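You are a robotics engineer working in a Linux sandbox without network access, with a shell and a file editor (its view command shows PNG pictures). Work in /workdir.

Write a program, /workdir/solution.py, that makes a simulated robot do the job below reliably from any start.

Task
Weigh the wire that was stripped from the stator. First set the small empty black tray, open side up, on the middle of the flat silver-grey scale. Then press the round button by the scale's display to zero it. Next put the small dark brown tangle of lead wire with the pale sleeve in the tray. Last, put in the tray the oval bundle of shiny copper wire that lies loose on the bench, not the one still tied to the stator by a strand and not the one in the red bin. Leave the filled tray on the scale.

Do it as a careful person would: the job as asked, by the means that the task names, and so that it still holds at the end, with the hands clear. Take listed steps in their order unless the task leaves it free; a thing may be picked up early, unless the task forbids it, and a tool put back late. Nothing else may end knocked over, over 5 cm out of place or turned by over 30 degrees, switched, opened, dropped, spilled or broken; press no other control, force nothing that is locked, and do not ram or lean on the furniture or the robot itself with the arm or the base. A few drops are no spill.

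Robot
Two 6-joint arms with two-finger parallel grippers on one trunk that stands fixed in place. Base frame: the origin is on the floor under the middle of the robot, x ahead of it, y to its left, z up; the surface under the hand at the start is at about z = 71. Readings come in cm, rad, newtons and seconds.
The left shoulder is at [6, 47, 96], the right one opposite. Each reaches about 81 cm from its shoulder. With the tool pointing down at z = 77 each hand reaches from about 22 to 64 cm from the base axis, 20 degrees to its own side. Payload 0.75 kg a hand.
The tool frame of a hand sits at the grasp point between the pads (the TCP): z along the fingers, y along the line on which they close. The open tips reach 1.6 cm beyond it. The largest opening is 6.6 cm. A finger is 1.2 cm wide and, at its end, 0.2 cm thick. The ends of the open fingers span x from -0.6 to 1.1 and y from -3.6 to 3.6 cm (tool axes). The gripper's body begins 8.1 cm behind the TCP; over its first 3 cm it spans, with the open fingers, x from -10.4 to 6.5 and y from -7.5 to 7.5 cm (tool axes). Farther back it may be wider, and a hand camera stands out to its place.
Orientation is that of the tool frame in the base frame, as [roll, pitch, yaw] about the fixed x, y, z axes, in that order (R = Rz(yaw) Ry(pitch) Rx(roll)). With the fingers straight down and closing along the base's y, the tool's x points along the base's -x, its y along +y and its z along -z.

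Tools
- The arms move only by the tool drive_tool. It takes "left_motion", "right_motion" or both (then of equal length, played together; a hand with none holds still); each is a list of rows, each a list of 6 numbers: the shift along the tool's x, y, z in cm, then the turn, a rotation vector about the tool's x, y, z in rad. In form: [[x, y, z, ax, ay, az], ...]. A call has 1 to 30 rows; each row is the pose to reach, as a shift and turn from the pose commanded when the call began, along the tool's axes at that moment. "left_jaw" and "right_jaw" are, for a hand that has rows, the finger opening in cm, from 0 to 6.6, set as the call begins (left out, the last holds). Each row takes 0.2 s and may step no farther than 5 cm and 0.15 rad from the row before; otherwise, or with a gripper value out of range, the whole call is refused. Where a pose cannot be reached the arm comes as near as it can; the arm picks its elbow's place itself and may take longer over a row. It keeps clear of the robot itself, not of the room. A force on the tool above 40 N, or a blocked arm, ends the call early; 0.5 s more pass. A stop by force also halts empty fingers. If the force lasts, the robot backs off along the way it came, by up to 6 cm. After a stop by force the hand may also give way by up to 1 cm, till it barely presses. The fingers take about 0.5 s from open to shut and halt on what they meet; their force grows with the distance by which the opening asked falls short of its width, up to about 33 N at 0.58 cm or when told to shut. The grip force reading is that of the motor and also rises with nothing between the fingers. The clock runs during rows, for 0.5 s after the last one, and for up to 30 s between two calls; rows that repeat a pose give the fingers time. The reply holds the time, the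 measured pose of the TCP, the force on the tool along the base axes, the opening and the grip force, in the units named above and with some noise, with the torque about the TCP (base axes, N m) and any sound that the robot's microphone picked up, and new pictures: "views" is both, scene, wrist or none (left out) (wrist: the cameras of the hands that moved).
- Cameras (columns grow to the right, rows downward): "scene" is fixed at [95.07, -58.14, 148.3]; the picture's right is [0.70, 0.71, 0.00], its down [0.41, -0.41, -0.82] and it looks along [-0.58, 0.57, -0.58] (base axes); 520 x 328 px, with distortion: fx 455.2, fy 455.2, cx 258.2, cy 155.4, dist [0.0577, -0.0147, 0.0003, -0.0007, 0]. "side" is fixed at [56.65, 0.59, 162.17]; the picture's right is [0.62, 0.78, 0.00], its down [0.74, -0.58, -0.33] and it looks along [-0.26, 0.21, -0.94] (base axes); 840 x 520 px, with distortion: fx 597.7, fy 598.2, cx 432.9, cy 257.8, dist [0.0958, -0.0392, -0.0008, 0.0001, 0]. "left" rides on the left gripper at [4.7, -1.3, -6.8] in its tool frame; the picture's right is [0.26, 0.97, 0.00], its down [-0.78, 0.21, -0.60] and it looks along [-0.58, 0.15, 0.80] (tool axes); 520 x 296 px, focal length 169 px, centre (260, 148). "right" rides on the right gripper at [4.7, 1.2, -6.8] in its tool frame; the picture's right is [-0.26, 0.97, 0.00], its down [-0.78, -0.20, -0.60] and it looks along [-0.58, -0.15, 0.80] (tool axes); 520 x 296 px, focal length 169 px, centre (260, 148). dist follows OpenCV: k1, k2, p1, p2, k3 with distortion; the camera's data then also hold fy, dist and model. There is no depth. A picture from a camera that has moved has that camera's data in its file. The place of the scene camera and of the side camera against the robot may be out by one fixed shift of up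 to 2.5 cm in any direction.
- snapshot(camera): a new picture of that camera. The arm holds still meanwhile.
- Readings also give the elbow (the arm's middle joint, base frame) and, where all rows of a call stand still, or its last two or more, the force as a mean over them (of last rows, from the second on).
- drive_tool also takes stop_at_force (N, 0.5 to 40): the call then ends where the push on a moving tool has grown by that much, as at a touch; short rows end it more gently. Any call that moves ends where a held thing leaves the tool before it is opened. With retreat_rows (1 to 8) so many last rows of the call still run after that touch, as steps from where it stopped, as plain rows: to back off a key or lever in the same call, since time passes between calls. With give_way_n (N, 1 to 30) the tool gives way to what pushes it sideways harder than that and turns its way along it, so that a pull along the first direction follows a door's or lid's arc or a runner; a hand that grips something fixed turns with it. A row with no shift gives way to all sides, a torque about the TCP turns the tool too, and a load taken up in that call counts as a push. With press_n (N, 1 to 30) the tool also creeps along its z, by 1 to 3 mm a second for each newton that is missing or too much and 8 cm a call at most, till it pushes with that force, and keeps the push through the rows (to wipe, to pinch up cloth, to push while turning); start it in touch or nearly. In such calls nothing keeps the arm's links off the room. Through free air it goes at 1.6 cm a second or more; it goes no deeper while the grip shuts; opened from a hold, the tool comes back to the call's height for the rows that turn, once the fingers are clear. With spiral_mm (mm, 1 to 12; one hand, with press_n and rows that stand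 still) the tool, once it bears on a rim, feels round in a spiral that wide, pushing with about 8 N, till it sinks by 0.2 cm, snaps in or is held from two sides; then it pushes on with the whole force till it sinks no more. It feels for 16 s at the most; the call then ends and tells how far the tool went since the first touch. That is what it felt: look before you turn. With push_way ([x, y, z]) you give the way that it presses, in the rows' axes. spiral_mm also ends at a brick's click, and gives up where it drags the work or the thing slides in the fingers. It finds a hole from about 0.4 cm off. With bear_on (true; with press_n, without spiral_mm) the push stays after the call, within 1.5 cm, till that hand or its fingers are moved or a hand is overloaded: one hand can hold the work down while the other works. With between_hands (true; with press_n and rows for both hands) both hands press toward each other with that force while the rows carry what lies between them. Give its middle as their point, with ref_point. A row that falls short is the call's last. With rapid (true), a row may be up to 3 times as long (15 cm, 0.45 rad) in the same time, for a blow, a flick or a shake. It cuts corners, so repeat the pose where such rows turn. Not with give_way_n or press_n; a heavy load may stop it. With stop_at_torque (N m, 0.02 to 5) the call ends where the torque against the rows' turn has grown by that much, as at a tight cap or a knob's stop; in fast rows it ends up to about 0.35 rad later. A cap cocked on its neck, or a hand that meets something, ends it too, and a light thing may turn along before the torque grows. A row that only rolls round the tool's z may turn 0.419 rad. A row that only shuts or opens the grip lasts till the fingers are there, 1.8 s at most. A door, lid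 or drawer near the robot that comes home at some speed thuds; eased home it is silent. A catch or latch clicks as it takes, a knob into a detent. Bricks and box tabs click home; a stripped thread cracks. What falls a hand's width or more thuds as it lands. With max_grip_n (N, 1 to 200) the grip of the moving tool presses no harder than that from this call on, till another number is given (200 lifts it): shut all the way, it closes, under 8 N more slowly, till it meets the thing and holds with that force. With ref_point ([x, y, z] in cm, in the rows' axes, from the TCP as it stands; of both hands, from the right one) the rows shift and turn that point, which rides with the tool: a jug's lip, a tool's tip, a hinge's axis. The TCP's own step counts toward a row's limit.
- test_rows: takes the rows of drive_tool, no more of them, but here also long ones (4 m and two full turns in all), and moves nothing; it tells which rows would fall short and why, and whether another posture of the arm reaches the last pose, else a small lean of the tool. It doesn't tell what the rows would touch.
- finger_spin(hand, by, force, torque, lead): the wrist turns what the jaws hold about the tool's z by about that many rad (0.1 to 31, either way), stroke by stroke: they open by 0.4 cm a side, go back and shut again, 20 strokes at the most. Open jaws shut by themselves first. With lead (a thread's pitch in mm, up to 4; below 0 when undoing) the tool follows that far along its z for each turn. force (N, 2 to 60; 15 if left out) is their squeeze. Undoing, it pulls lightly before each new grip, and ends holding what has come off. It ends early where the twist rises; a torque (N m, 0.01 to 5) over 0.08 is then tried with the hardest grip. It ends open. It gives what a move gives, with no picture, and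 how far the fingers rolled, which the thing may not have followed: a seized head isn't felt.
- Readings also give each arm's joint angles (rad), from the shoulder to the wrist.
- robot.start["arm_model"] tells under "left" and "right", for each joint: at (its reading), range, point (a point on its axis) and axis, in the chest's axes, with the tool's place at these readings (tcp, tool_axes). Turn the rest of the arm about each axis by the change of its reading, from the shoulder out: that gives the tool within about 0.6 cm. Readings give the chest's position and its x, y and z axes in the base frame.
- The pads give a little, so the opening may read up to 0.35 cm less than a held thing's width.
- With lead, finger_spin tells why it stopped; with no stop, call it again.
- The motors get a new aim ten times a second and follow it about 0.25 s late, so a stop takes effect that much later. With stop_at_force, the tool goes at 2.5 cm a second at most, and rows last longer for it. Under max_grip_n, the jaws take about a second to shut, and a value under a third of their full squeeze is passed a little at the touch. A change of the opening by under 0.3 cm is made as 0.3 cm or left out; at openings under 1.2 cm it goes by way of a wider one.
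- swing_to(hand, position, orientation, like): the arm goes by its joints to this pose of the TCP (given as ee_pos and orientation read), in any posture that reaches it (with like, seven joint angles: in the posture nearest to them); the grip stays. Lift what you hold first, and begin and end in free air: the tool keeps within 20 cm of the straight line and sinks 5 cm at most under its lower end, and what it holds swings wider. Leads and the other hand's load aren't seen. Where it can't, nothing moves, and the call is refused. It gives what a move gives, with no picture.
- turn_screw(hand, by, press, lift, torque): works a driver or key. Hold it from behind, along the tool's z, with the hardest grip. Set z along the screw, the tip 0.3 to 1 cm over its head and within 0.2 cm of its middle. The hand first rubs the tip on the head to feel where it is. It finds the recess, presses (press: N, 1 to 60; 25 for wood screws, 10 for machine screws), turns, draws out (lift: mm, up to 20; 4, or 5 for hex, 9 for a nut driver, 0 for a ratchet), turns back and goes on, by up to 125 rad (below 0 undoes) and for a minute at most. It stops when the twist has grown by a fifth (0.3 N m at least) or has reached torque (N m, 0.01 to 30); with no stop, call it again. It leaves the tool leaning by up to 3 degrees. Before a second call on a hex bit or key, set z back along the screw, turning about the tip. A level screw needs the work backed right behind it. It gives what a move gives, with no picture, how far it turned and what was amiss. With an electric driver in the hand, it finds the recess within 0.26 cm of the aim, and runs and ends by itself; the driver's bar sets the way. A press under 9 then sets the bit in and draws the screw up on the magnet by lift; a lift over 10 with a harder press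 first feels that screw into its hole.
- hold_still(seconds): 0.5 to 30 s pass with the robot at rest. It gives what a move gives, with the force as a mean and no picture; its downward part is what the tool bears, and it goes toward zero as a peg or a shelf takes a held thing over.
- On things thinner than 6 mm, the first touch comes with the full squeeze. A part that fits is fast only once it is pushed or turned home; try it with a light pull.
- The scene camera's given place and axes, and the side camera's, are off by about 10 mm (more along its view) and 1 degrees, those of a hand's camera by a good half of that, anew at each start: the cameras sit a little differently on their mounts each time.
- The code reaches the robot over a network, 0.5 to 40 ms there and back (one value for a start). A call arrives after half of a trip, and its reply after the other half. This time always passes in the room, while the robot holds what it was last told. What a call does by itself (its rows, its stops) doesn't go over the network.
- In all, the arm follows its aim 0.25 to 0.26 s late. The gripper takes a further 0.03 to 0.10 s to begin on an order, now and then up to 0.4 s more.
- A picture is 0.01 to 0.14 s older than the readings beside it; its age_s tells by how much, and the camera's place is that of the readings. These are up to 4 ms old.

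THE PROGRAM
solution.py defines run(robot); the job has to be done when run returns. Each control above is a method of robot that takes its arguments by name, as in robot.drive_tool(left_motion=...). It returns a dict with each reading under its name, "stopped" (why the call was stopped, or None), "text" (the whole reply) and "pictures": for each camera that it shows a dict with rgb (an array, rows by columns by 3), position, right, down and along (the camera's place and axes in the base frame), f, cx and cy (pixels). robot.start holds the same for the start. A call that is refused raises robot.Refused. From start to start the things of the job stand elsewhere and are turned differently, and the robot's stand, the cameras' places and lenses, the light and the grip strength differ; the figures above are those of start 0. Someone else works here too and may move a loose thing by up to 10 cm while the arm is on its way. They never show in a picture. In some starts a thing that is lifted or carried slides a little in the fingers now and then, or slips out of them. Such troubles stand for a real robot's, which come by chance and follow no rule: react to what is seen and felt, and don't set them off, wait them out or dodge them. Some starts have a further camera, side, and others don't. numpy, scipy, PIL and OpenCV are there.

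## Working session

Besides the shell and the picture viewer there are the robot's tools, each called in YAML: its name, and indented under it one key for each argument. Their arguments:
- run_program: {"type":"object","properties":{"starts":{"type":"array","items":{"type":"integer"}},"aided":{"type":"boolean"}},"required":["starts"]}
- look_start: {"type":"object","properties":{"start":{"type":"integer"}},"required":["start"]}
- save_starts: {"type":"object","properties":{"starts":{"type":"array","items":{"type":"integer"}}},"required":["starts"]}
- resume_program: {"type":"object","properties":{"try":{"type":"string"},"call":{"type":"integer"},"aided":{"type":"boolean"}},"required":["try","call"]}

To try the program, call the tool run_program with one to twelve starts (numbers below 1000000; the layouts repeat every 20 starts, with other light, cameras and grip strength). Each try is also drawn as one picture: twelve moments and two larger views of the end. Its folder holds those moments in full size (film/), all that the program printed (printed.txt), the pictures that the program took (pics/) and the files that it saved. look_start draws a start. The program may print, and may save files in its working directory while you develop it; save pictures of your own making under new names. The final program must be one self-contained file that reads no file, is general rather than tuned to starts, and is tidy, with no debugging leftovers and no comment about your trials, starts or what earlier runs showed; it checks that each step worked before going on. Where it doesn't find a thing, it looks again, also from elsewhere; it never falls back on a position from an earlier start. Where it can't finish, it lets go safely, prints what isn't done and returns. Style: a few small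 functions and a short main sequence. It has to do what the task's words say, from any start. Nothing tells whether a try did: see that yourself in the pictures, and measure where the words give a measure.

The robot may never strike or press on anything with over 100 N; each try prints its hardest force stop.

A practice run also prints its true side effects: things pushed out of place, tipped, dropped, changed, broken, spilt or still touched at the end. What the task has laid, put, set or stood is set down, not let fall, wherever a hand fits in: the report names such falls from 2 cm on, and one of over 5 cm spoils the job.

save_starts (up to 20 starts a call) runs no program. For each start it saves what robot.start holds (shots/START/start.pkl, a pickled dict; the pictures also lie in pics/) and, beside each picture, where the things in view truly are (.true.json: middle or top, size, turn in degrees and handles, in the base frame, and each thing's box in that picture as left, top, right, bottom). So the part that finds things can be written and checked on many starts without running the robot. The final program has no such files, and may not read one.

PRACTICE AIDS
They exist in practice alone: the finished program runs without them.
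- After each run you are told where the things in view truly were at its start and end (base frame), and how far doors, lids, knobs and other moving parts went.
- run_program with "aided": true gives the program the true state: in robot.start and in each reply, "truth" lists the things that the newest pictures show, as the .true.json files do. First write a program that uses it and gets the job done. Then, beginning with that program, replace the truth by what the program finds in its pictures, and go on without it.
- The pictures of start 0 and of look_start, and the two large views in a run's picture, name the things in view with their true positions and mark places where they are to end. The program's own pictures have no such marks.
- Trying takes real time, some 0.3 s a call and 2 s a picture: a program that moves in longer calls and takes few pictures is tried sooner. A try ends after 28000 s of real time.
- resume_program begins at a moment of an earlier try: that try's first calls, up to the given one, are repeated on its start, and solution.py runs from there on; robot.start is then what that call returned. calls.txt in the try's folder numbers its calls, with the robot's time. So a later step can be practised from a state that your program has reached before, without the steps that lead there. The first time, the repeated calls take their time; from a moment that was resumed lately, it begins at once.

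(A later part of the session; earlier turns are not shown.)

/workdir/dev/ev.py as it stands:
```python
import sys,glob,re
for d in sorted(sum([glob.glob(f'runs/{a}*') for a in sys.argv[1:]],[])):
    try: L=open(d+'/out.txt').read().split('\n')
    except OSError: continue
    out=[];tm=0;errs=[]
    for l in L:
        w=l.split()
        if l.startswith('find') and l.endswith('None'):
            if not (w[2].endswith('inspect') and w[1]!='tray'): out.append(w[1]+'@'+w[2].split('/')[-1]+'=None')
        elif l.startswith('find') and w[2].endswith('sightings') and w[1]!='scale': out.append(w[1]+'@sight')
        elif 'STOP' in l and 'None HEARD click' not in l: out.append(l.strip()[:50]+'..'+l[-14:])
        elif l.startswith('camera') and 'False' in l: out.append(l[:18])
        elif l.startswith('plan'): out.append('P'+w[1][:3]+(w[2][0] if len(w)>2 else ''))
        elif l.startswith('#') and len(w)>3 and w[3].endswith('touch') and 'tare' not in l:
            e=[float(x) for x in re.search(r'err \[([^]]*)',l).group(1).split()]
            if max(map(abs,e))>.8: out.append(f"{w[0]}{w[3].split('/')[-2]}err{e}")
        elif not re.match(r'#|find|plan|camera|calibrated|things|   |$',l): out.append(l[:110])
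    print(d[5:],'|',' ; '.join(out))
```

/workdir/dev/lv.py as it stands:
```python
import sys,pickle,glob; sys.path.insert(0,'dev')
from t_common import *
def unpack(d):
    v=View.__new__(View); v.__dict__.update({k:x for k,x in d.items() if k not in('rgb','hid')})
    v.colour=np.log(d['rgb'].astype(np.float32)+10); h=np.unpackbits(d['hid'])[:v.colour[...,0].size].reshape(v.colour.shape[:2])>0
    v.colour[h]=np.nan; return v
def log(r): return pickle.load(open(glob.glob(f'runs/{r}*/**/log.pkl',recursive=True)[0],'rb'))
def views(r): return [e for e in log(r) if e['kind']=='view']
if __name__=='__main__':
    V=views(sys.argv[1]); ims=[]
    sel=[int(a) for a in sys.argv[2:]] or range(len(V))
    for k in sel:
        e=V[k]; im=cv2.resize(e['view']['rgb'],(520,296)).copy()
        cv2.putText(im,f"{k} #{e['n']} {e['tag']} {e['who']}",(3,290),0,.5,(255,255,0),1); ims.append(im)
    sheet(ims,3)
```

run_program:
  starts: [2000,2001,2002,2003,2004,2005,2006,2007,2008,2009,2010,2011]

```text
start 2000: the program ran to its end; ended at 144 s after 80 calls; force stops 0; side effects: none; picture: runs/023_start2000/film.png
truly, at the start (base frame, cm): small tray middle [32.6, -7.5, 72.5], turned -128.0 degrees; scrap scale pan top [42.8, 13.0, 72.8], turned -90.0 degrees; scrap scale tare button middle [32.4, 7.5, 72.9], slid to -0.0 (shut 0.0, open 0.2); lead wire tangle middle [41.7, 43.8, 72.2], turned -45.0 degrees; finished copper bundle middle [46.6, 33.1, 73.3], turned -91.0 degrees; terminal winding frame middle [31.6, 38.1, 79.2], turned -53.0 degrees; nearly stripped stator middle [28.3, 35.6, 79.1], turned -53.0 degrees; plain winding frame middle [25.0, 33.1, 79.1], turned -53.0 degrees; copper wire middle [30.7, 29.3, 77.1]; scrap scale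 middle [41.0, 13.0, 71.9], turned -90.0 degrees; spring clip middle [56.3, -9.2, 72.6], turned -60.0 degrees; broken plastic piece middle [59.4, 28.8, 72.8], turned -80.0 degrees; copper wire ball middle [17.1, 23.7, 72.8], turned -62.0 degrees; long bolt middle [26.6, -31.2, 71.4], turned 132.0 degrees; broken plastic piece middle [62.6, 19.6, 72.8], turned 50.0 degrees; broken plastic piece middle [66.4, 31.1, 72.7], turned 110.0 degrees
truly, at the end (base frame, cm): small tray middle [42.9, 13.1, 74.3], turned -91.0 degrees; scrap scale pan top [42.8, 13.0, 72.8], turned -90.0 degrees; scrap scale tare button middle [32.4, 7.5, 72.9], slid to -0.0 (shut 0.0, open 0.2); lead wire tangle middle [40.2, 9.5, 74.4], turned 45.0 degrees; finished copper bundle middle [43.3, 15.0, 75.5], turned 134.0 degrees; terminal winding frame middle [31.6, 38.1, 79.2], turned -53.0 degrees; nearly stripped stator middle [28.3, 35.6, 79.1], turned -53.0 degrees; plain winding frame middle [25.0, 33.1, 79.1], turned -53.0 degrees; copper wire middle [30.7, 29.3, 77.1]; long bolt middle [26.6, -31.2, 71.4], turned 132.0 degrees; copper lead snip middle [20.1, -34.9, 71.2], turned -70.0 degrees; pliers handle middle [51.8, -46.2, 72.1], turned to 0.0 degrees (shut 0.0, open 32.0); combination pliers middle [56.5, -47.2, 72.0], turned -138.0 degrees; copper bin middle [27.0, -70.5, 75.2], turned -90.0 degrees; finished copper bundle middle [25.0, -71.0, 73.7], turned -105.0 degrees; copper wire ball middle [17.1, 23.7, 72.8], turned -62.0 degrees
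truly, parts that move: scrap scale tare button slides from 0 (shut) to 2 (open) mm: -0 at the start, -0 to 2 on the way, -0 at the end; pliers handle turns from 0 (shut) to 32 (open) degrees: 0 at the start, 0 to 0 on the way, 0 at the end
Done.

start 2001: the program ran to its end; ended at 178 s after 89 calls; force stops 0; side effects: none; picture: runs/023_start2001/film.png
truly, at the start (base frame, cm): small tray middle [41.1, -13.6, 72.5], turned 169.0 degrees; scrap scale pan top [47.8, 8.0, 72.8], turned -90.0 degrees; scrap scale tare button middle [37.4, 2.5, 72.9], slid to -0.0 (shut 0.0, open 0.2); lead wire tangle middle [51.9, 50.2, 72.2], turned -46.0 degrees; finished copper bundle middle [51.0, 24.1, 73.3], turned -91.0 degrees; plain winding frame middle [30.0, 28.1, 79.1], turned -53.0 degrees; terminal winding frame middle [36.6, 33.1, 79.2], turned -53.0 degrees; nearly stripped stator middle [33.3, 30.6, 79.1], turned -53.0 degrees; copper wire middle [35.7, 24.3, 77.1]; scrap scale middle [46.0, 8.0, 71.9], turned -90.0 degrees; copper wire ball middle [22.1, 18.7, 72.8], turned -62.0 degrees; spring clip middle [61.3, -14.2, 72.6], turned -60.0 degrees; copper lead snip middle [22.1, -31.8, 71.2], turned 0.0 degrees; long bolt middle [31.6, -36.2, 71.4], turned 132.0 degrees; plywood board middle [67.6, 7.3, 71.6], turned -89.0 degrees; copper lead snip middle [25.1, -39.9, 71.2], turned -70.0 degrees
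truly, at the end (base frame, cm): small tray middle [47.9, 8.0, 74.3], turned 90.0 degrees; scrap scale pan top [47.8, 8.0, 72.8], turned -90.0 degrees; scrap scale tare button middle [37.4, 2.5, 72.9], slid to -0.0 (shut 0.0, open 0.2); lead wire tangle middle [45.2, 4.6, 74.4], turned 44.0 degrees; finished copper bundle middle [49.8, 8.3, 75.5], turned 89.0 degrees; terminal winding frame middle [36.6, 33.1, 79.2], turned -53.0 degrees; nearly stripped stator middle [33.3, 30.6, 79.1], turned -53.0 degrees; plain winding frame middle [30.0, 28.1, 79.1], turned -53.0 degrees; long bolt middle [31.6, -36.2, 71.4], turned 132.0 degrees; copper wire middle [35.7, 24.3, 77.1]; copper lead snip middle [25.1, -39.9, 71.2], turned -70.0 degrees; copper lead snip middle [22.1, -31.8, 71.2], turned 0.0 degrees; pliers handle middle [56.8, -51.2, 72.1], turned to 0.0 degrees (shut 0.0, open 32.0); copper wire ball middle [22.1, 18.7, 72.8], turned -62.0 degrees; combination pliers middle [61.5, -52.2, 72.0], turned -138.0 degrees; copper bin middle [32.0, -75.5, 75.2], turned -90.0 degrees
truly, parts that move: scrap scale tare button slides from 0 (shut) to 2 (open) mm: -0 at the start, -0 to 1.9 on the way, -0 at the end; pliers handle turns from 0 (shut) to 32 (open) degrees: 0 at the start, 0 to 0 on the way, 0 at the end
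Trouble with 'set the tray on the scale': the fingers met something on their way round the tray
Done.

start 2002: the program ran to its end; ended at 167 s after 86 calls; force stops 0; side effects: none; picture: runs/023_start2002/film.png
truly, at the start (base frame, cm): small tray middle [37.5, -20.6, 72.5], turned -167.0 degrees; scrap scale pan top [42.8, 3.0, 72.8], turned -90.0 degrees; scrap scale tare button middle [32.4, -2.5, 72.9], slid to -0.0 (shut 0.0, open 0.2); lead wire tangle middle [45.0, 41.4, 72.2], turned 34.0 degrees; finished copper bundle middle [42.6, 22.7, 73.3], turned 100.0 degrees; plain winding frame middle [25.0, 23.1, 79.1], turned -53.0 degrees; copper wire middle [30.7, 19.3, 77.1]; nearly stripped stator middle [28.3, 25.6, 79.1], turned -53.0 degrees; terminal winding frame middle [31.6, 28.1, 79.2], turned -53.0 degrees; scrap scale middle [41.0, 3.0, 71.9], turned -90.0 degrees; spring clip middle [56.3, -19.2, 72.6], turned -60.0 degrees; copper wire ball middle [17.1, 13.7, 72.8], turned -62.0 degrees; plywood board middle [62.6, 2.3, 71.6], turned -89.0 degrees; broken plastic piece middle [62.6, 9.6, 72.8], turned 50.0 degrees; long bolt middle [26.6, -41.2, 71.4], turned 132.0 degrees; broken plastic piece middle [70.3, 3.4, 72.9], turned -150.0 degrees
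truly, at the end (base frame, cm): small tray middle [42.9, 2.5, 74.3], turned 90.0 degrees; scrap scale pan top [42.8, 3.0, 72.8], turned -90.0 degrees; scrap scale tare button middle [32.4, -2.5, 72.9], slid to -0.0 (shut 0.0, open 0.2); lead wire tangle middle [46.2, 6.7, 74.4], turned -140.0 degrees; finished copper bundle middle [43.2, 0.6, 75.5], turned -134.0 degrees; terminal winding frame middle [31.6, 28.1, 79.2], turned -53.0 degrees; nearly stripped stator middle [28.3, 25.6, 79.1], turned -53.0 degrees; plain winding frame middle [25.0, 23.1, 79.1], turned -53.0 degrees; long bolt middle [26.6, -41.2, 71.4], turned 132.0 degrees; copper lead snip middle [20.1, -44.9, 71.2], turned -70.0 degrees; copper wire middle [30.7, 19.3, 77.1]; copper lead snip middle [17.1, -36.8, 71.2], turned 0.0 degrees; pliers handle middle [51.8, -56.2, 72.1], turned to 0.0 degrees (shut 0.0, open 32.0); combination pliers middle [56.5, -57.2, 72.0], turned -138.0 degrees
truly, parts that move: scrap scale tare button slides from 0 (shut) to 2 (open) mm: -0 at the start, -0 to 2 on the way, -0 at the end; pliers handle turns from 0 (shut) to 32 (open) degrees: 0 at the start, 0 to 0 on the way, 0 at the end
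Done.

start 2003: the program ran to its end; ended at 245 s after 138 calls; force stops 0; side effects: none; picture: runs/023_start2003/film.png
truly, at the start (base frame, cm): small tray middle [39.3, -20.4, 72.5], turned -83.0 degrees; scrap scale pan top [47.8, 8.0, 72.8], turned -90.0 degrees; scrap scale tare button middle [37.4, 2.5, 72.9], slid to -0.0 (shut 0.0, open 0.2); lead wire tangle middle [49.9, 38.0, 72.2], turned 148.0 degrees; finished copper bundle middle [48.1, 26.5, 73.3], turned -91.0 degrees; terminal winding frame middle [36.6, 33.1, 79.2], turned -53.0 degrees; nearly stripped stator middle [33.3, 30.6, 79.1], turned -53.0 degrees; plain winding frame middle [30.0, 28.1, 79.1], turned -53.0 degrees; copper wire middle [35.7, 24.3, 77.1]; copper wire ball middle [22.1, 18.7, 72.8], turned -62.0 degrees; scrap scale middle [46.0, 8.0, 71.9], turned -90.0 degrees; broken plastic piece middle [64.4, 23.8, 72.8], turned -80.0 degrees; copper lead snip middle [22.1, -31.8, 71.2], turned 0.0 degrees; long bolt middle [31.6, -36.2, 71.4], turned 132.0 degrees; spring clip middle [61.3, -14.2, 72.6], turned -60.0 degrees; broken plastic piece middle [71.4, 26.1, 72.7], turned 110.0 degrees
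truly, at the end (base frame, cm): small tray middle [39.3, -20.4, 72.5], turned -83.0 degrees; scrap scale pan top [47.8, 8.0, 72.8], turned -90.0 degrees; scrap scale tare button middle [37.4, 2.5, 72.9], slid to -0.0 (shut 0.0, open 0.2); lead wire tangle middle [49.9, 38.0, 72.2], turned 148.0 degrees; finished copper bundle middle [48.1, 26.5, 73.3], turned -91.0 degrees; terminal winding frame middle [36.6, 33.1, 79.2], turned -53.0 degrees; nearly stripped stator middle [33.3, 30.6, 79.1], turned -53.0 degrees; plain winding frame middle [30.0, 28.1, 79.1], turned -53.0 degrees; long bolt middle [31.6, -36.2, 71.4], turned 132.0 degrees; copper wire middle [35.7, 24.3, 77.1]; copper lead snip middle [25.1, -39.9, 71.2], turned -70.0 degrees; copper lead snip middle [22.1, -31.8, 71.2], turned 0.0 degrees; pliers handle middle [56.8, -51.2, 72.1], turned to 0.0 degrees (shut 0.0, open 32.0); copper wire ball middle [22.1, 18.7, 72.8], turned -62.0 degrees; combination pliers middle [61.5, -52.2, 72.0], turned -138.0 degrees; copper bin middle [32.0, -75.5, 75.2], turned -90.0 degrees
truly, parts that move: scrap scale tare button slides from 0 (shut) to 2 (open) mm: -0 at the start, -0 to -0 on the way, -0 at the end; pliers handle turns from 0 (shut) to 32 (open) degrees: 0 at the start, 0 to 0 on the way, 0 at the end
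Trouble with 'set the tray on the scale': the tray wasn't found
Trouble with 'set the tray on the scale': the tray wasn't found
Trouble with 'set the tray on the scale': the tray wasn't found
Trouble with 'set the tray on the scale': the tray wasn't found
Trouble with 'set the tray on the scale': the tray wasn't found
Not done: set the tray on the scale; zero the scale; put the tangle in the tray; put the bundle in the tray; leave the filled tray on the scale

start 2004: the program ran to its end; ended at 198 s after 98 calls; force stops 0; side effects: none; picture: runs/023_start2004/film.png
truly, at the start (base frame, cm): small tray middle [44.5, -17.4, 72.5], turned -91.0 degrees; scrap scale pan top [47.8, 3.0, 72.8], turned -90.0 degrees; scrap scale tare button middle [37.4, -2.5, 72.9], slid to -0.0 (shut 0.0, open 0.2); lead wire tangle middle [46.9, 35.7, 72.2], turned 149.0 degrees; finished copper bundle middle [50.0, 21.5, 73.3], turned 92.0 degrees; terminal winding frame middle [36.6, 28.1, 79.2], turned -53.0 degrees; nearly stripped stator middle [33.3, 25.6, 79.1], turned -53.0 degrees; plain winding frame middle [30.0, 23.1, 79.1], turned -53.0 degrees; copper wire middle [35.7, 19.3, 77.1]; copper wire ball middle [22.1, 13.7, 72.8], turned -62.0 degrees; scrap scale middle [46.0, 3.0, 71.9], turned -90.0 degrees; spring clip middle [61.3, -19.2, 72.6], turned -60.0 degrees; broken plastic piece middle [64.4, 18.8, 72.8], turned -80.0 degrees; long bolt middle [31.6, -41.2, 71.4], turned 132.0 degrees; copper lead snip middle [22.1, -36.8, 71.2], turned 0.0 degrees; broken plastic piece middle [67.6, 9.6, 72.8], turned 50.0 degrees
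truly, at the end (base frame, cm): small tray middle [47.8, 3.1, 74.3], turned -89.0 degrees; scrap scale pan top [47.8, 3.0, 72.8], turned -90.0 degrees; scrap scale tare button middle [37.4, -2.5, 72.9], slid to -0.0 (shut 0.0, open 0.2); lead wire tangle middle [50.4, 6.3, 74.4], turned -88.0 degrees; finished copper bundle middle [46.5, 1.7, 75.5], turned -90.0 degrees; terminal winding frame middle [36.6, 28.1, 79.2], turned -53.0 degrees; nearly stripped stator middle [33.3, 25.6, 79.1], turned -53.0 degrees; long bolt middle [31.6, -41.2, 71.4], turned 132.0 degrees; plain winding frame middle [30.0, 23.1, 79.1], turned -53.0 degrees; copper lead snip middle [25.1, -44.9, 71.2], turned -70.0 degrees; copper lead snip middle [22.1, -36.8, 71.2], turned 0.0 degrees; copper wire middle [35.7, 19.3, 77.1]; pliers handle middle [56.8, -56.2, 72.1], turned to 0.0 degrees (shut 0.0, open 32.0); combination pliers middle [61.5, -57.2, 72.0], turned -138.0 degrees; copper wire ball middle [22.1, 13.7, 72.8], turned -62.0 degrees
truly, parts that move: scrap scale tare button slides from 0 (shut) to 2 (open) mm: -0 at the start, -0 to 2 on the way, -0 at the end; pliers handle turns from 0 (shut) to 32 (open) degrees: 0 at the start, 0 to 0 on the way, 0 at the end
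Trouble with 'set the tray on the scale': stopped in row 8 (right hand): the held thing left the tool; the commanded pose is now the measured one
Done.

start 2005: the program ran to its end; ended at 161 s after 83 calls; force stops 0; side effects: none; picture: runs/023_start2005/film.png
truly, at the start (base frame, cm): small tray middle [44.3, -21.0, 72.5], turned 19.0 degrees; scrap scale pan top [47.8, 8.0, 72.8], turned -90.0 degrees; scrap scale tare button middle [37.4, 2.5, 72.9], slid to -0.0 (shut 0.0, open 0.2); lead wire tangle middle [51.3, 37.7, 72.2], turned 74.0 degrees; finished copper bundle middle [49.2, 24.1, 73.3], turned 96.0 degrees; copper wire middle [35.7, 24.3, 77.1]; plain winding frame middle [30.0, 28.1, 79.1], turned -53.0 degrees; nearly stripped stator middle [33.3, 30.6, 79.1], turned -53.0 degrees; terminal winding frame middle [36.6, 33.1, 79.2], turned -53.0 degrees; scrap scale middle [46.0, 8.0, 71.9], turned -90.0 degrees; copper wire ball middle [22.1, 18.7, 72.8], turned -62.0 degrees; copper lead snip middle [22.1, -31.8, 71.2], turned 0.0 degrees; broken plastic piece middle [64.4, 23.8, 72.8], turned -80.0 degrees; long bolt middle [31.6, -36.2, 71.4], turned 132.0 degrees; broken plastic piece middle [67.6, 14.6, 72.8], turned 50.0 degrees; spring clip middle [61.3, -14.2, 72.6], turned -60.0 degrees
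truly, at the end (base frame, cm): small tray middle [47.7, 8.2, 74.3], turned -1.0 degrees; scrap scale pan top [47.8, 8.0, 72.8], turned -90.0 degrees; scrap scale tare button middle [37.4, 2.5, 72.9], slid to -0.0 (shut 0.0, open 0.2); lead wire tangle middle [44.3, 5.5, 74.4], turned 46.0 degrees; finished copper bundle middle [48.7, 10.4, 75.5], turned 2.0 degrees; terminal winding frame middle [36.6, 33.1, 79.2], turned -53.0 degrees; nearly stripped stator middle [33.3, 30.6, 79.1], turned -53.0 degrees; plain winding frame middle [30.0, 28.1, 79.1], turned -53.0 degrees; copper wire middle [35.7, 24.3, 77.1]; long bolt middle [31.6, -36.2, 71.4], turned 132.0 degrees; copper lead snip middle [25.1, -39.9, 71.2], turned -70.0 degrees; copper lead snip middle [22.1, -31.8, 71.2], turned 0.0 degrees; pliers handle middle [56.8, -51.2, 72.1], turned to 0.0 degrees (shut 0.0, open 32.0); copper wire ball middle [22.1, 18.7, 72.8], turned -62.0 degrees; copper bin middle [32.0, -75.5, 75.2], turned -90.0 degrees; combination pliers middle [61.5, -52.2, 72.0], turned -138.0 degrees
truly, parts that move: scrap scale tare button slides from 0 (shut) to 2 (open) mm: -0 at the start, -0 to 2 on the way, -0 at the end; pliers handle turns from 0 (shut) to 32 (open) degrees: 0 at the start, 0 to 0 on the way, 0 at the end
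Done.

start 2006: the program ran to its end; ended at 145 s after 81 calls; force stops 0; side effects: none; picture: runs/023_start2006/film.png
truly, at the start (base frame, cm): small tray middle [37.6, -10.2, 72.5], turned 109.0 degrees; scrap scale pan top [42.8, 13.0, 72.8], turned -90.0 degrees; scrap scale tare button middle [32.4, 7.5, 72.9], slid to -0.0 (shut 0.0, open 0.2); lead wire tangle middle [45.1, 43.3, 72.2], turned 35.0 degrees; finished copper bundle middle [44.3, 28.6, 73.3], turned 119.0 degrees; terminal winding frame middle [31.6, 38.1, 79.2], turned -53.0 degrees; nearly stripped stator middle [28.3, 35.6, 79.1], turned -53.0 degrees; plain winding frame middle [25.0, 33.1, 79.1], turned -53.0 degrees; copper wire middle [30.7, 29.3, 77.1]; spring clip middle [56.3, -9.2, 72.6], turned -60.0 degrees; scrap scale middle [41.0, 13.0, 71.9], turned -90.0 degrees; long bolt middle [26.6, -31.2, 71.4], turned 132.0 degrees; copper wire ball middle [17.1, 23.7, 72.8], turned -62.0 degrees; broken plastic piece middle [59.4, 28.8, 72.8], turned -80.0 degrees; plywood board middle [62.6, 12.3, 71.6], turned -89.0 degrees; copper lead snip middle [20.1, -34.9, 71.2], turned -70.0 degrees
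truly, at the end (base frame, cm): small tray middle [42.9, 13.0, 74.3], turned 90.0 degrees; scrap scale pan top [42.8, 13.0, 72.8], turned -90.0 degrees; scrap scale tare button middle [32.4, 7.5, 72.9], slid to -0.0 (shut 0.0, open 0.2); lead wire tangle middle [39.9, 17.2, 74.4], turned -45.0 degrees; finished copper bundle middle [43.2, 11.3, 75.5], turned -133.0 degrees; terminal winding frame middle [31.6, 38.1, 79.2], turned -53.0 degrees; nearly stripped stator middle [28.3, 35.6, 79.1], turned -53.0 degrees; plain winding frame middle [25.0, 33.1, 79.1], turned -53.0 degrees; copper wire middle [30.7, 29.3, 77.1]; long bolt middle [26.6, -31.2, 71.4], turned 132.0 degrees; copper lead snip middle [20.1, -34.9, 71.2], turned -70.0 degrees; pliers handle middle [51.8, -46.2, 72.1], turned to 0.0 degrees (shut 0.0, open 32.0); combination pliers middle [56.5, -47.2, 72.0], turned -138.0 degrees; copper bin middle [27.0, -70.5, 75.2], turned -90.0 degrees; finished copper bundle middle [25.0, -71.0, 73.7], turned -105.0 degrees; copper wire ball middle [17.1, 23.7, 72.8], turned -62.0 degrees
truly, parts that move: scrap scale tare button slides from 0 (shut) to 2 (open) mm: -0 at the start, -0 to 2 on the way, -0 at the end; pliers handle turns from 0 (shut) to 32 (open) degrees: 0 at the start, 0 to 0 on the way, 0 at the end
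Done.

start 2007: the program ran to its end; ended at 149 s after 79 calls; force stops 0; side effects: none; picture: runs/023_start2007/film.png
truly, at the start (base frame, cm): small tray middle [31.1, -17.2, 72.5], turned 82.0 degrees; scrap scale pan top [42.8, 3.0, 72.8], turned -90.0 degrees; scrap scale tare button middle [32.4, -2.5, 72.9], slid to -0.0 (shut 0.0, open 0.2); lead wire tangle middle [45.6, 33.5, 72.2], turned 126.0 degrees; finished copper bundle middle [46.0, 20.0, 73.3], turned 0.0 degrees; copper wire middle [30.7, 19.4, 77.1]; plain winding frame middle [25.0, 23.1, 79.1], turned -53.0 degrees; nearly stripped stator middle [28.3, 25.6, 79.1], turned -53.0 degrees; terminal winding frame middle [31.6, 28.1, 79.2], turned -53.0 degrees; scrap scale middle [41.0, 3.0, 71.9], turned -90.0 degrees; copper wire ball middle [17.1, 13.7, 72.8], turned -62.0 degrees; spring clip middle [56.3, -19.2, 72.6], turned -60.0 degrees; broken plastic piece middle [59.4, 18.8, 72.8], turned -80.0 degrees; broken plastic piece middle [62.6, 9.6, 72.8], turned 50.0 degrees; plywood board middle [62.6, 2.3, 71.6], turned -89.0 degrees; copper lead snip middle [17.1, -36.8, 71.2], turned 0.0 degrees
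truly, at the end (base frame, cm): small tray middle [43.0, 2.9, 74.3], turned 90.0 degrees; scrap scale pan top [42.8, 3.0, 72.8], turned -90.0 degrees; scrap scale tare button middle [32.4, -2.5, 72.9], slid to -0.0 (shut 0.0, open 0.2); lead wire tangle middle [41.0, -0.9, 74.4], turned -136.0 degrees; finished copper bundle middle [42.6, 4.7, 75.5], turned -45.0 degrees; terminal winding frame middle [31.6, 28.1, 79.2], turned -53.0 degrees; nearly stripped stator middle [28.3, 25.6, 79.1], turned -53.0 degrees; long bolt middle [26.6, -41.2, 71.4], turned 132.0 degrees; plain winding frame middle [25.0, 23.1, 79.1], turned -53.0 degrees; copper lead snip middle [20.1, -44.9, 71.2], turned -70.0 degrees; copper wire middle [30.7, 19.4, 77.1]; copper lead snip middle [17.1, -36.8, 71.2], turned 0.0 degrees; pliers handle middle [51.9, -56.2, 72.1], turned to 0.0 degrees (shut 0.0, open 32.0); combination pliers middle [56.5, -57.2, 72.0], turned -138.0 degrees
truly, parts that move: scrap scale tare button slides from 0 (shut) to 2 (open) mm: -0 at the start, -0 to 2 on the way, -0 at the end; pliers handle turns from 0 (shut) to 32 (open) degrees: 0 at the start, 0 to 0 on the way, 0 at the end
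Done.

start 2008: the program ran to its end; ended at 184 s after 94 calls; force stops 0; side effects: none; picture: runs/023_start2008/film.png
truly, at the start (base frame, cm): small tray middle [37.3, -14.2, 72.5], turned -120.0 degrees; scrap scale pan top [42.8, 8.0, 72.8], turned -90.0 degrees; scrap scale tare button middle [32.4, 2.5, 72.9], slid to -0.0 (shut 0.0, open 0.2); lead wire tangle middle [41.0, 44.3, 72.2], turned 77.0 degrees; finished copper bundle middle [42.7, 27.4, 73.3], turned -76.0 degrees; terminal winding frame middle [31.6, 33.1, 79.2], turned -53.0 degrees; nearly stripped stator middle [28.3, 30.6, 79.1], turned -53.0 degrees; plain winding frame middle [25.0, 28.1, 79.1], turned -53.0 degrees; copper wire middle [30.7, 24.3, 77.1]; spring clip middle [56.3, -14.2, 72.6], turned -60.0 degrees; scrap scale middle [41.0, 8.0, 71.9], turned -90.0 degrees; broken plastic piece middle [59.4, 23.8, 72.8], turned -80.0 degrees; plywood board middle [62.6, 7.3, 71.6], turned -89.0 degrees; broken plastic piece middle [66.4, 26.1, 72.7], turned 110.0 degrees; broken plastic piece middle [67.2, 36.6, 72.6], turned -70.0 degrees; broken plastic piece middle [62.6, 14.6, 72.8], turned 50.0 degrees
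truly, at the end (base frame, cm): small tray middle [42.6, 8.4, 74.3], turned -90.0 degrees; scrap scale pan top [42.8, 8.0, 72.8], turned -90.0 degrees; scrap scale tare button middle [32.4, 2.5, 72.9], slid to -0.0 (shut 0.0, open 0.2); lead wire tangle middle [39.9, 4.9, 74.4], turned 47.0 degrees; finished copper bundle middle [43.5, 10.1, 75.5], turned 8.0 degrees; terminal winding frame middle [31.6, 33.1, 79.2], turned -53.0 degrees; nearly stripped stator middle [28.3, 30.6, 79.1], turned -53.0 degrees; plain winding frame middle [25.0, 28.1, 79.1], turned -53.0 degrees; copper wire middle [30.7, 24.3, 77.1]; long bolt middle [26.6, -36.2, 71.4], turned 132.0 degrees; copper lead snip middle [20.1, -39.9, 71.2], turned -70.0 degrees; pliers handle middle [51.8, -51.2, 72.1], turned to 0.0 degrees (shut 0.0, open 32.0); copper lead snip middle [17.1, -31.8, 71.2], turned 0.0 degrees; combination pliers middle [56.5, -52.2, 72.0], turned -138.0 degrees; copper wire ball middle [17.1, 18.7, 72.8], turned -62.0 degrees; copper bin middle [27.0, -75.5, 75.2], turned -90.0 degrees
truly, parts that move: scrap scale tare button slides from 0 (shut) to 2 (open) mm: -0 at the start, -0 to 2 on the way, -0 at the end; pliers handle turns from 0 (shut) to 32 (open) degrees: 0 at the start, 0 to 0 on the way, 0 at the end
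Trouble with 'set the tray on the scale': stopped in row 6 (right hand): the held thing left the tool; the commanded pose is now the measured one
Done.

start 2009: the program ran to its end; ended at 167 s after 85 calls; force stops 0; side effects: none; picture: runs/023_start2009/film.png
truly, at the start (base frame, cm): small tray middle [35.8, -14.5, 72.5], turned 156.0 degrees; scrap scale pan top [47.8, 8.0, 72.8], turned -90.0 degrees; scrap scale tare button middle [37.4, 2.5, 72.9], slid to -0.0 (shut 0.0, open 0.2); lead wire tangle middle [43.2, 45.2, 72.2], turned -42.0 degrees; finished copper bundle middle [51.0, 25.0, 73.3], turned 0.0 degrees; plain winding frame middle [30.0, 28.1, 79.1], turned -53.0 degrees; nearly stripped stator middle [33.3, 30.6, 79.1], turned -53.0 degrees; terminal winding frame middle [36.6, 33.1, 79.2], turned -53.0 degrees; copper wire middle [35.7, 24.3, 77.1]; copper wire ball middle [22.1, 18.7, 72.8], turned -62.0 degrees; scrap scale middle [46.0, 8.0, 71.9], turned -90.0 degrees; spring clip middle [61.3, -14.2, 72.6], turned -60.0 degrees; long bolt middle [31.6, -36.2, 71.4], turned 132.0 degrees; broken plastic piece middle [64.4, 23.8, 72.8], turned -80.0 degrees; plywood board middle [67.6, 7.3, 71.6], turned -89.0 degrees; broken plastic piece middle [67.6, 14.6, 72.8], turned 50.0 degrees
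truly, at the end (base frame, cm): small tray middle [48.0, 8.3, 74.3], turned 89.0 degrees; scrap scale pan top [47.8, 8.0, 72.8], turned -90.0 degrees; scrap scale tare button middle [37.4, 2.5, 72.9], slid to -0.0 (shut 0.0, open 0.2); lead wire tangle middle [51.4, 12.0, 74.4], turned 88.0 degrees; finished copper bundle middle [48.3, 6.9, 75.5], turned 179.0 degrees; terminal winding frame middle [36.6, 33.1, 79.2], turned -53.0 degrees; nearly stripped stator middle [33.3, 30.6, 79.1], turned -53.0 degrees; plain winding frame middle [30.0, 28.1, 79.1], turned -53.0 degrees; long bolt middle [31.6, -36.2, 71.4], turned 132.0 degrees; copper wire middle [35.7, 24.3, 77.1]; pliers handle middle [56.8, -51.2, 72.1], turned to 0.0 degrees (shut 0.0, open 32.0); copper wire ball middle [22.1, 18.7, 72.8], turned -62.0 degrees; combination pliers middle [61.5, -52.2, 72.0], turned -138.0 degrees; copper bin middle [32.0, -75.5, 75.2], turned -90.0 degrees; finished copper bundle middle [30.0, -76.0, 73.7], turned -105.0 degrees
truly, parts that move: scrap scale tare button slides from 0 (shut) to 2 (open) mm: -0 at the start, -0 to 2 on the way, -0 at the end; pliers handle turns from 0 (shut) to 32 (open) degrees: 0 at the start, 0 to 0 on the way, 0 at the end
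Done.

start 2010: the program ran to its end; ended at 151 s after 81 calls; force stops 0; side effects: none; picture: runs/023_start2010/film.png
truly, at the start (base frame, cm): small tray middle [38.0, -23.5, 72.5], turned -120.0 degrees; scrap scale pan top [42.8, -2.0, 72.8], turned -90.0 degrees; scrap scale tare button middle [32.4, -7.5, 72.9], slid to -0.0 (shut 0.0, open 0.2); lead wire tangle middle [43.7, 35.8, 72.2], turned -141.0 degrees; finished copper bundle middle [44.6, 17.1, 73.3], turned -88.0 degrees; terminal winding frame middle [31.6, 23.1, 79.2], turned -53.0 degrees; copper wire middle [30.7, 14.3, 77.1]; nearly stripped stator middle [28.3, 20.6, 79.1], turned -53.0 degrees; plain winding frame middle [25.0, 18.1, 79.1], turned -53.0 degrees; scrap scale middle [41.0, -2.0, 71.9], turned -90.0 degrees; broken plastic piece middle [59.4, 13.8, 72.8], turned -80.0 degrees; copper wire ball middle [17.1, 8.7, 72.8], turned -62.0 degrees; broken plastic piece middle [62.6, 4.6, 72.8], turned 50.0 degrees; broken plastic piece middle [66.4, 16.1, 72.7], turned 110.0 degrees; plywood board middle [62.6, -2.7, 71.6], turned -89.0 degrees; broken plastic piece middle [68.9, 10.0, 72.9], turned -10.0 degrees
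truly, at the end (base frame, cm): small tray middle [42.6, -1.9, 74.3], turned -91.0 degrees; scrap scale pan top [42.8, -2.0, 72.8], turned -90.0 degrees; scrap scale tare button middle [32.4, -7.5, 72.9], slid to -0.0 (shut 0.0, open 0.2); lead wire tangle middle [46.0, 1.5, 74.4], turned -89.0 degrees; finished copper bundle middle [41.8, -4.2, 75.5], turned -3.0 degrees; terminal winding frame middle [31.6, 23.1, 79.2], turned -53.0 degrees; long bolt middle [26.6, -46.2, 71.4], turned 132.0 degrees; nearly stripped stator middle [28.3, 20.6, 79.1], turned -53.0 degrees; copper lead snip middle [20.1, -49.9, 71.2], turned -70.0 degrees; copper lead snip middle [17.1, -41.8, 71.2], turned 0.0 degrees; plain winding frame middle [25.0, 18.1, 79.1], turned -53.0 degrees; copper wire middle [30.7, 14.3, 77.1]; pliers handle middle [51.8, -61.2, 72.1], turned to 0.0 degrees (shut 0.0, open 32.0); combination pliers middle [56.5, -62.2, 72.0], turned -138.0 degrees; spring clip middle [56.3, -24.2, 72.6], turned -60.0 degrees
truly, parts that move: scrap scale tare button slides from 0 (shut) to 2 (open) mm: -0 at the start, -0 to 2 on the way, -0 at the end; pliers handle turns from 0 (shut) to 32 (open) degrees: 0 at the start, 0 to 0 on the way, 0 at the end
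Done.

start 2011: the program ran to its end; ended at 152 s after 78 calls; force stops 0; side effects: none; picture: runs/023_start2011/film.png
truly, at the start (base frame, cm): small tray middle [41.5, -12.7, 72.5], turned -79.0 degrees; scrap scale pan top [42.8, 8.0, 72.8], turned -90.0 degrees; scrap scale tare button middle [32.4, 2.5, 72.9], slid to -0.0 (shut 0.0, open 0.2); lead wire tangle middle [46.1, 43.7, 72.2], turned -147.0 degrees; finished copper bundle middle [44.7, 26.2, 73.3], turned -64.0 degrees; terminal winding frame middle [31.6, 33.1, 79.2], turned -53.0 degrees; nearly stripped stator middle [28.3, 30.6, 79.1], turned -53.0 degrees; copper wire middle [30.7, 24.3, 77.1]; plain winding frame middle [25.0, 28.1, 79.1], turned -53.0 degrees; scrap scale middle [41.0, 8.0, 71.9], turned -90.0 degrees; broken plastic piece middle [59.4, 23.8, 72.8], turned -80.0 degrees; spring clip middle [56.3, -14.2, 72.6], turned -60.0 degrees; broken plastic piece middle [66.4, 26.1, 72.7], turned 110.0 degrees; broken plastic piece middle [67.2, 36.6, 72.6], turned -70.0 degrees; broken plastic piece middle [62.6, 14.6, 72.8], turned 50.0 degrees; broken plastic piece middle [68.9, 20.0, 72.9], turned -10.0 degrees
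truly, at the end (base frame, cm): small tray middle [43.5, 8.1, 74.3], turned -89.0 degrees; scrap scale pan top [42.8, 8.0, 72.8], turned -90.0 degrees; scrap scale tare button middle [32.4, 2.5, 72.9], slid to -0.0 (shut 0.0, open 0.2); lead wire tangle middle [40.0, 11.8, 74.4], turned 134.0 degrees; finished copper bundle middle [44.4, 6.4, 75.5], turned 89.0 degrees; terminal winding frame middle [31.6, 33.1, 79.2], turned -53.0 degrees; nearly stripped stator middle [28.3, 30.6, 79.1], turned -53.0 degrees; plain winding frame middle [25.0, 28.1, 79.1], turned -53.0 degrees; copper wire middle [30.7, 24.3, 77.1]; long bolt middle [26.6, -36.2, 71.4], turned 132.0 degrees; pliers handle middle [51.8, -51.2, 72.1], turned to 0.0 degrees (shut 0.0, open 32.0); combination pliers middle [56.5, -52.2, 72.0], turned -138.0 degrees; copper wire ball middle [17.1, 18.7, 72.8], turned -62.0 degrees; copper bin middle [27.0, -75.5, 75.2], turned -90.0 degrees; finished copper bundle middle [25.0, -76.0, 73.7], turned -105.0 degrees
truly, parts that move: scrap scale tare button slides from 0 (shut) to 2 (open) mm: -0 at the start, -0 to 2 on the way, -0 at the end; pliers handle turns from 0 (shut) to 32 (open) degrees: 0 at the start, 0 to 0 on the way, 0 at the end
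Trouble with 'put the bundle in the tray': the bundle isn't seen at its place
Done.
```

```bash
cd /workdir; python dev/ev.py 023 | cut -c1-420; sed -n '1,60p' runs/023_start2003/out.txt | sed 's/persist.//' | cut -c1-170; python dev/lv.py 023_start2003 0 1 2 3 4 5 6 7 8 9 10 11
```

```text
023_start2000 | Ptral ; Ptanl ; Pbunl ; Done.
023_start2001 | Ptral ; #22takeerr[0.32, -0.66, 2.34] ; Trouble with 'set the tray on the scale': the fingers met something on their way round the tray ; Ptrar ; Ptanl ; Pbunl ; Done.
023_start2002 | Ptrar ; Ptanl ; Pbunl ; bundle@close_look=None ; Done.
023_start2003 | PNon ; tray@sight ; PNon ; tray@sight ; PNon ; tray@sight ; PNon ; tray@sight ; PNon ; tray@sight ; PNon ; tray@sight ; PNon ; tray@sightings=None ; tray@sightings=None ; tray@sightings=None ; tray@sightings=None ; tray@sightings=None ; tray@sightings=None ; Trouble with 'set the tray on the scale': the tray wasn't found ; PNon ; tray@sight ; PNon ; tray@sight ; PNon ; tray@sight ; PNon ; tray@sight ;
023_start2004 | Ptrar ; #27 STOP stopped in row 8 (right hand): the held t..one HEARD None ; Trouble with 'set the tray on the scale': stopped in row 8 (right hand): the held thing left the tool; the com ; Ptrar ; Ptrar ; Ptanl ; Pbunl ; Done.
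023_start2005 | Ptrar ; Ptanl ; Pbunl ; Done.
023_start2006 | Ptral ; tray@close_look=None ; Ptanl ; Ptanl ; Pbunl ; Done.
023_start2007 | Ptrar ; Ptanl ; Pbunl ; Done.
023_start2008 | Ptrar ; #27 STOP stopped in row 6 (right hand): the held t..one HEARD None ; Trouble with 'set the tray on the scale': stopped in row 6 (right hand): the held thing left the tool; the com ; Ptrar ; Ptanl ; Pbunl ; Done.
023_start2009 | Ptrar ; #32set_downerr[0.18, 0.34, 0.96] ; Ptanl ; Pbunl ; Done.
023_start2010 | Ptrar ; Ptanl ; Pbunl ; Done.
023_start2011 | Ptrar ; Ptanl ; Pbunl ; Trouble with 'put the bundle in the tray': the bundle isn't seen at its place ; Pbunl ; Done.
#1 t2 l survey/sightings/picture/park/travel 7 to [ 33.    44.66 102.  ] err [0.06 0.04 0.1 ] deg [-0.4 -0.1 -0.1] F [13.3 -2.2  1.7] gap 6.6
#2 t6 r survey/sightings/picture/park/travel 12 to [ 33.   -44.64 102.  ] err [-0.02 -0.1   0.02] deg [ 0.9 -0.  -0.1] F [12.9  2.3  2.5] gap 6.6
find scale survey/sightings [45.75  5.6  72.8   0.41]
#4 t10 r survey/calibrate/look_at/look_from/travel 16 to [34.95 -0.64 93.35] err [-0.16 -0.17 -1.09] deg [-1.6  0.5 -0.1] F [ -7.  -12.6  -0.1] gap 6.6
calibrated right [-1.1  -1.85 -0.04] [ 3.51 -2.05 -0.19] mount [ 0.37  0.52 -0.96  0.01  0.   -0.  ] 2
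#6 t12 r survey/calibrate/look_at/look_from/travel 4 to [37.09  0.6  83.66] err [-0.05  0.08  0.2 ] deg [ 0.5 -0.3 -0.1] F [-13.7 -23.4   0.2] gap 6.6
calibrated right [-0.92 -1.75  0.23] [ 3.34 -1.7  -0.32] mount [ 0.36  0.53 -0.97  0.01  0.   -0.  ] 3
#8 t18 r survey/calibrate/look_at/look_from/park/travel 19 to [ 32.08 -46.39 102.23] err [ 0.17 -0.03  0.05] deg [ 1.3 -0.2  0.2] F [-0.5  1.2 -8.3] gap 6.6
#9 t21 l survey/calibrate/look_at/look_from/travel 15 to [38.75  5.6  95.8 ] err [ 0.12  0.07 -0.87] deg [1.  0.1 0.1] F [-14.5  19.8  -5.1] gap 6.6
calibrated left [-0.55 -3.31 -0.07] [ 2.25 -4.89 -5.01] mount [ 0.27  0.03  0.    0.02  0.   -0.01] 2
#11 t24 l survey/calibrate/look_at/look_from/travel 4 to [38.75  5.6  85.8 ] err [-0.17 -0.12 -0.13] deg [0.6 0.2 0.2] F [ 3.6 -4.3  4.7] gap 6.6
calibrated left [-0.43 -3.01 -0.04] [ 1.65 -4.59 -5.95] mount [ 0.26  0.01 -0.    0.02  0.01 -0.01] 3
#13 t28 l survey/picture/park/travel 15 to [ 32.57  41.65 101.96] err [ 0.07  0.27 -0.07] deg [-1.6 -0.7 -0.1] F [ 4.8 -1.5 -6.9] gap 6.6
find stator survey [ 32.8  27.6  71.  132. ]
find tray survey [ 41.03 -23.7   71.     5.15]
find tangle survey [ 49.94  34.55  71.   143.63]
find bundle survey [47.83 23.86 71.   93.5 ]
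#16 t32 l survey/look_at/look_from/travel 6 to [ 25.8  27.6 106. ] err [ 0.04  0.09 -0.25] deg [0.4 0.3 0.1] F [-8.  7. -8.] gap 6.6
find stator survey [ 32.8  27.6  71.  126. ]
plan None
#18 t36 l put/approach/sightings/picture/park/travel 6 to [ 32.57  41.65 101.96] err [-0.05 -0.02  0.09] deg [-0.2  0.3  0.1] F [-8.4 -1.1 -1.7] gap 6.6
find tray put/approach/sightings [ 40.98 -23.72  71.     5.25]
plan None
find tray put/approach/sightings [ 39.35 -22.93  71.    97.25]
plan None
#21 t43 r put/approach/sightings/look_at/look_from/travel 8 to [ 42. -30.  94.] err [ 0.06 -0.19 -0.61] deg [-0.5  0.8  0.1] F [-13.8  -8.2  -2.7] gap 6.6
find tray put/approach/sightings [ 38.14 -22.25  71.    97.65]
plan None
#23 t47 r put/approach/sightings/look_at/look_from/travel 6 to [ 26. -30.  94.] err [0.01 0.   0.3 ] deg [-0.1 -0.5 -0.3] F [10.8  8.3  1.2] gap 6.6
find tray put/approach/sightings [ 38.58 -22.36  71.    97.8 ]
plan None
#25 t51 r put/approach/sightings/look_at/look_from/travel 10 to [ 42. -10.  94.] err [-0.15  0.03 -0.67] deg [-0.5  0.5  0.4] F [-18.2 -20.4  -6.3] gap 6.6
find tray put/approach/sightings [ 38.83 -22.66  71.    97.21]
plan None
#27 t55 r put/approach/sightings/look_at/look_from/travel 6 to [ 26. -10.  94.] err [ 0.18 -0.05  0.  ] deg [-0.3 -0.3  0.1] F [10.3 16.9  1.1] gap 6.6
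find tray put/approach/sightings [ 39.2  -22.67  71.    96.85]
plan None
#29 t61 r put/approach/sightings/look_at/look_from/park/travel 14 to [ 32.08 -46.39 102.23] err [-0.46 -0.12 -0.11] deg [ 1.8 -0.2 -0.1] F [ 0.9  1.2 -8.3] gap 6.6
#30 t64 l put/approach/sightings/look_at/look_from/travel 13 to [42. 10. 94.] err [ 0.01  0.12 -0.42] deg [0.6 0.3 0. ] F [-9.   9.4 -0.5] gap 6.6
find tray put/approach/sightings None
#32 t66 l put/approach/sightings/look_at/look_from/travel 6 to [26. 10. 94.] err [-0.05 -0.01 -0.12] deg [ 0.6 -0.5 -0.2] F [  9.9 -14.5   0.6] gap 6.6
find tray put/approach/sightings None
#34 t70 l put/approach/sightings/look_at/look_from/travel 10 to [42. 30. 94.] err [-0.14 -0.01 -0.14] deg [-0.6  0.3  0.3] F [-13.5   5.   -2.8] gap 6.6
find tray put/approach/sightings None
#36 t72 l put/approach/sightings/look_at/look_from/travel 6 to [26. 30. 94.] err [0.11 0.15 0.29] deg [-0.1 -0.5 -0.3] F [12.2 -5.9  0.7] gap 6.6
find tray put/approach/sightings None
#38 t75 l put/approach/sightings/look_at/look_from/travel 10 to [42. 50. 94.] err [-0.06 -0.23 -0.48] deg [-0.4  0.6  0.1] F [-13.8  -3.3  -3. ] gap 6.6
find tray put/approach/sightings None
#40 t77 l put/approach/sightings/look_at/look_from/travel 6 to [26. 50. 94.] err [0.07 0.   0.15] deg [-0.3 -0.7 -0. ] F [13.2  1.4 -2.1] gap 6.6
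find tray put/approach/sightings None
Trouble with 'set the tray on the scale': the tray wasn't found
plan None
#42 t81 l put/approach/sightings/picture/park/travel 5 to [ 32.57  41.65 101.96] err [ 0.01  0.   -0.2 ] deg [ 0.3  0.4 -0. ] F [-10.7   2.3  -5.4] gap 6.6
find tray put/approach/sightings [ 41.27 -23.71  71.     5.16]
plan None
find tray put/approach/sightings [ 39.34 -22.93  71.    97.24]
plan None
#45 t86 r put/approach/sightings/look_at/look_from/travel 8 to [ 42. -30.  94.] err [ 0.01 -0.15 -0.44] deg [-0.9  0.7 -0.1] F [-13.7  -6.6  -1. ] gap 6.6
find tray put/approach/sightings [ 38.14 -22.24  71.    97.53]
plan None
```

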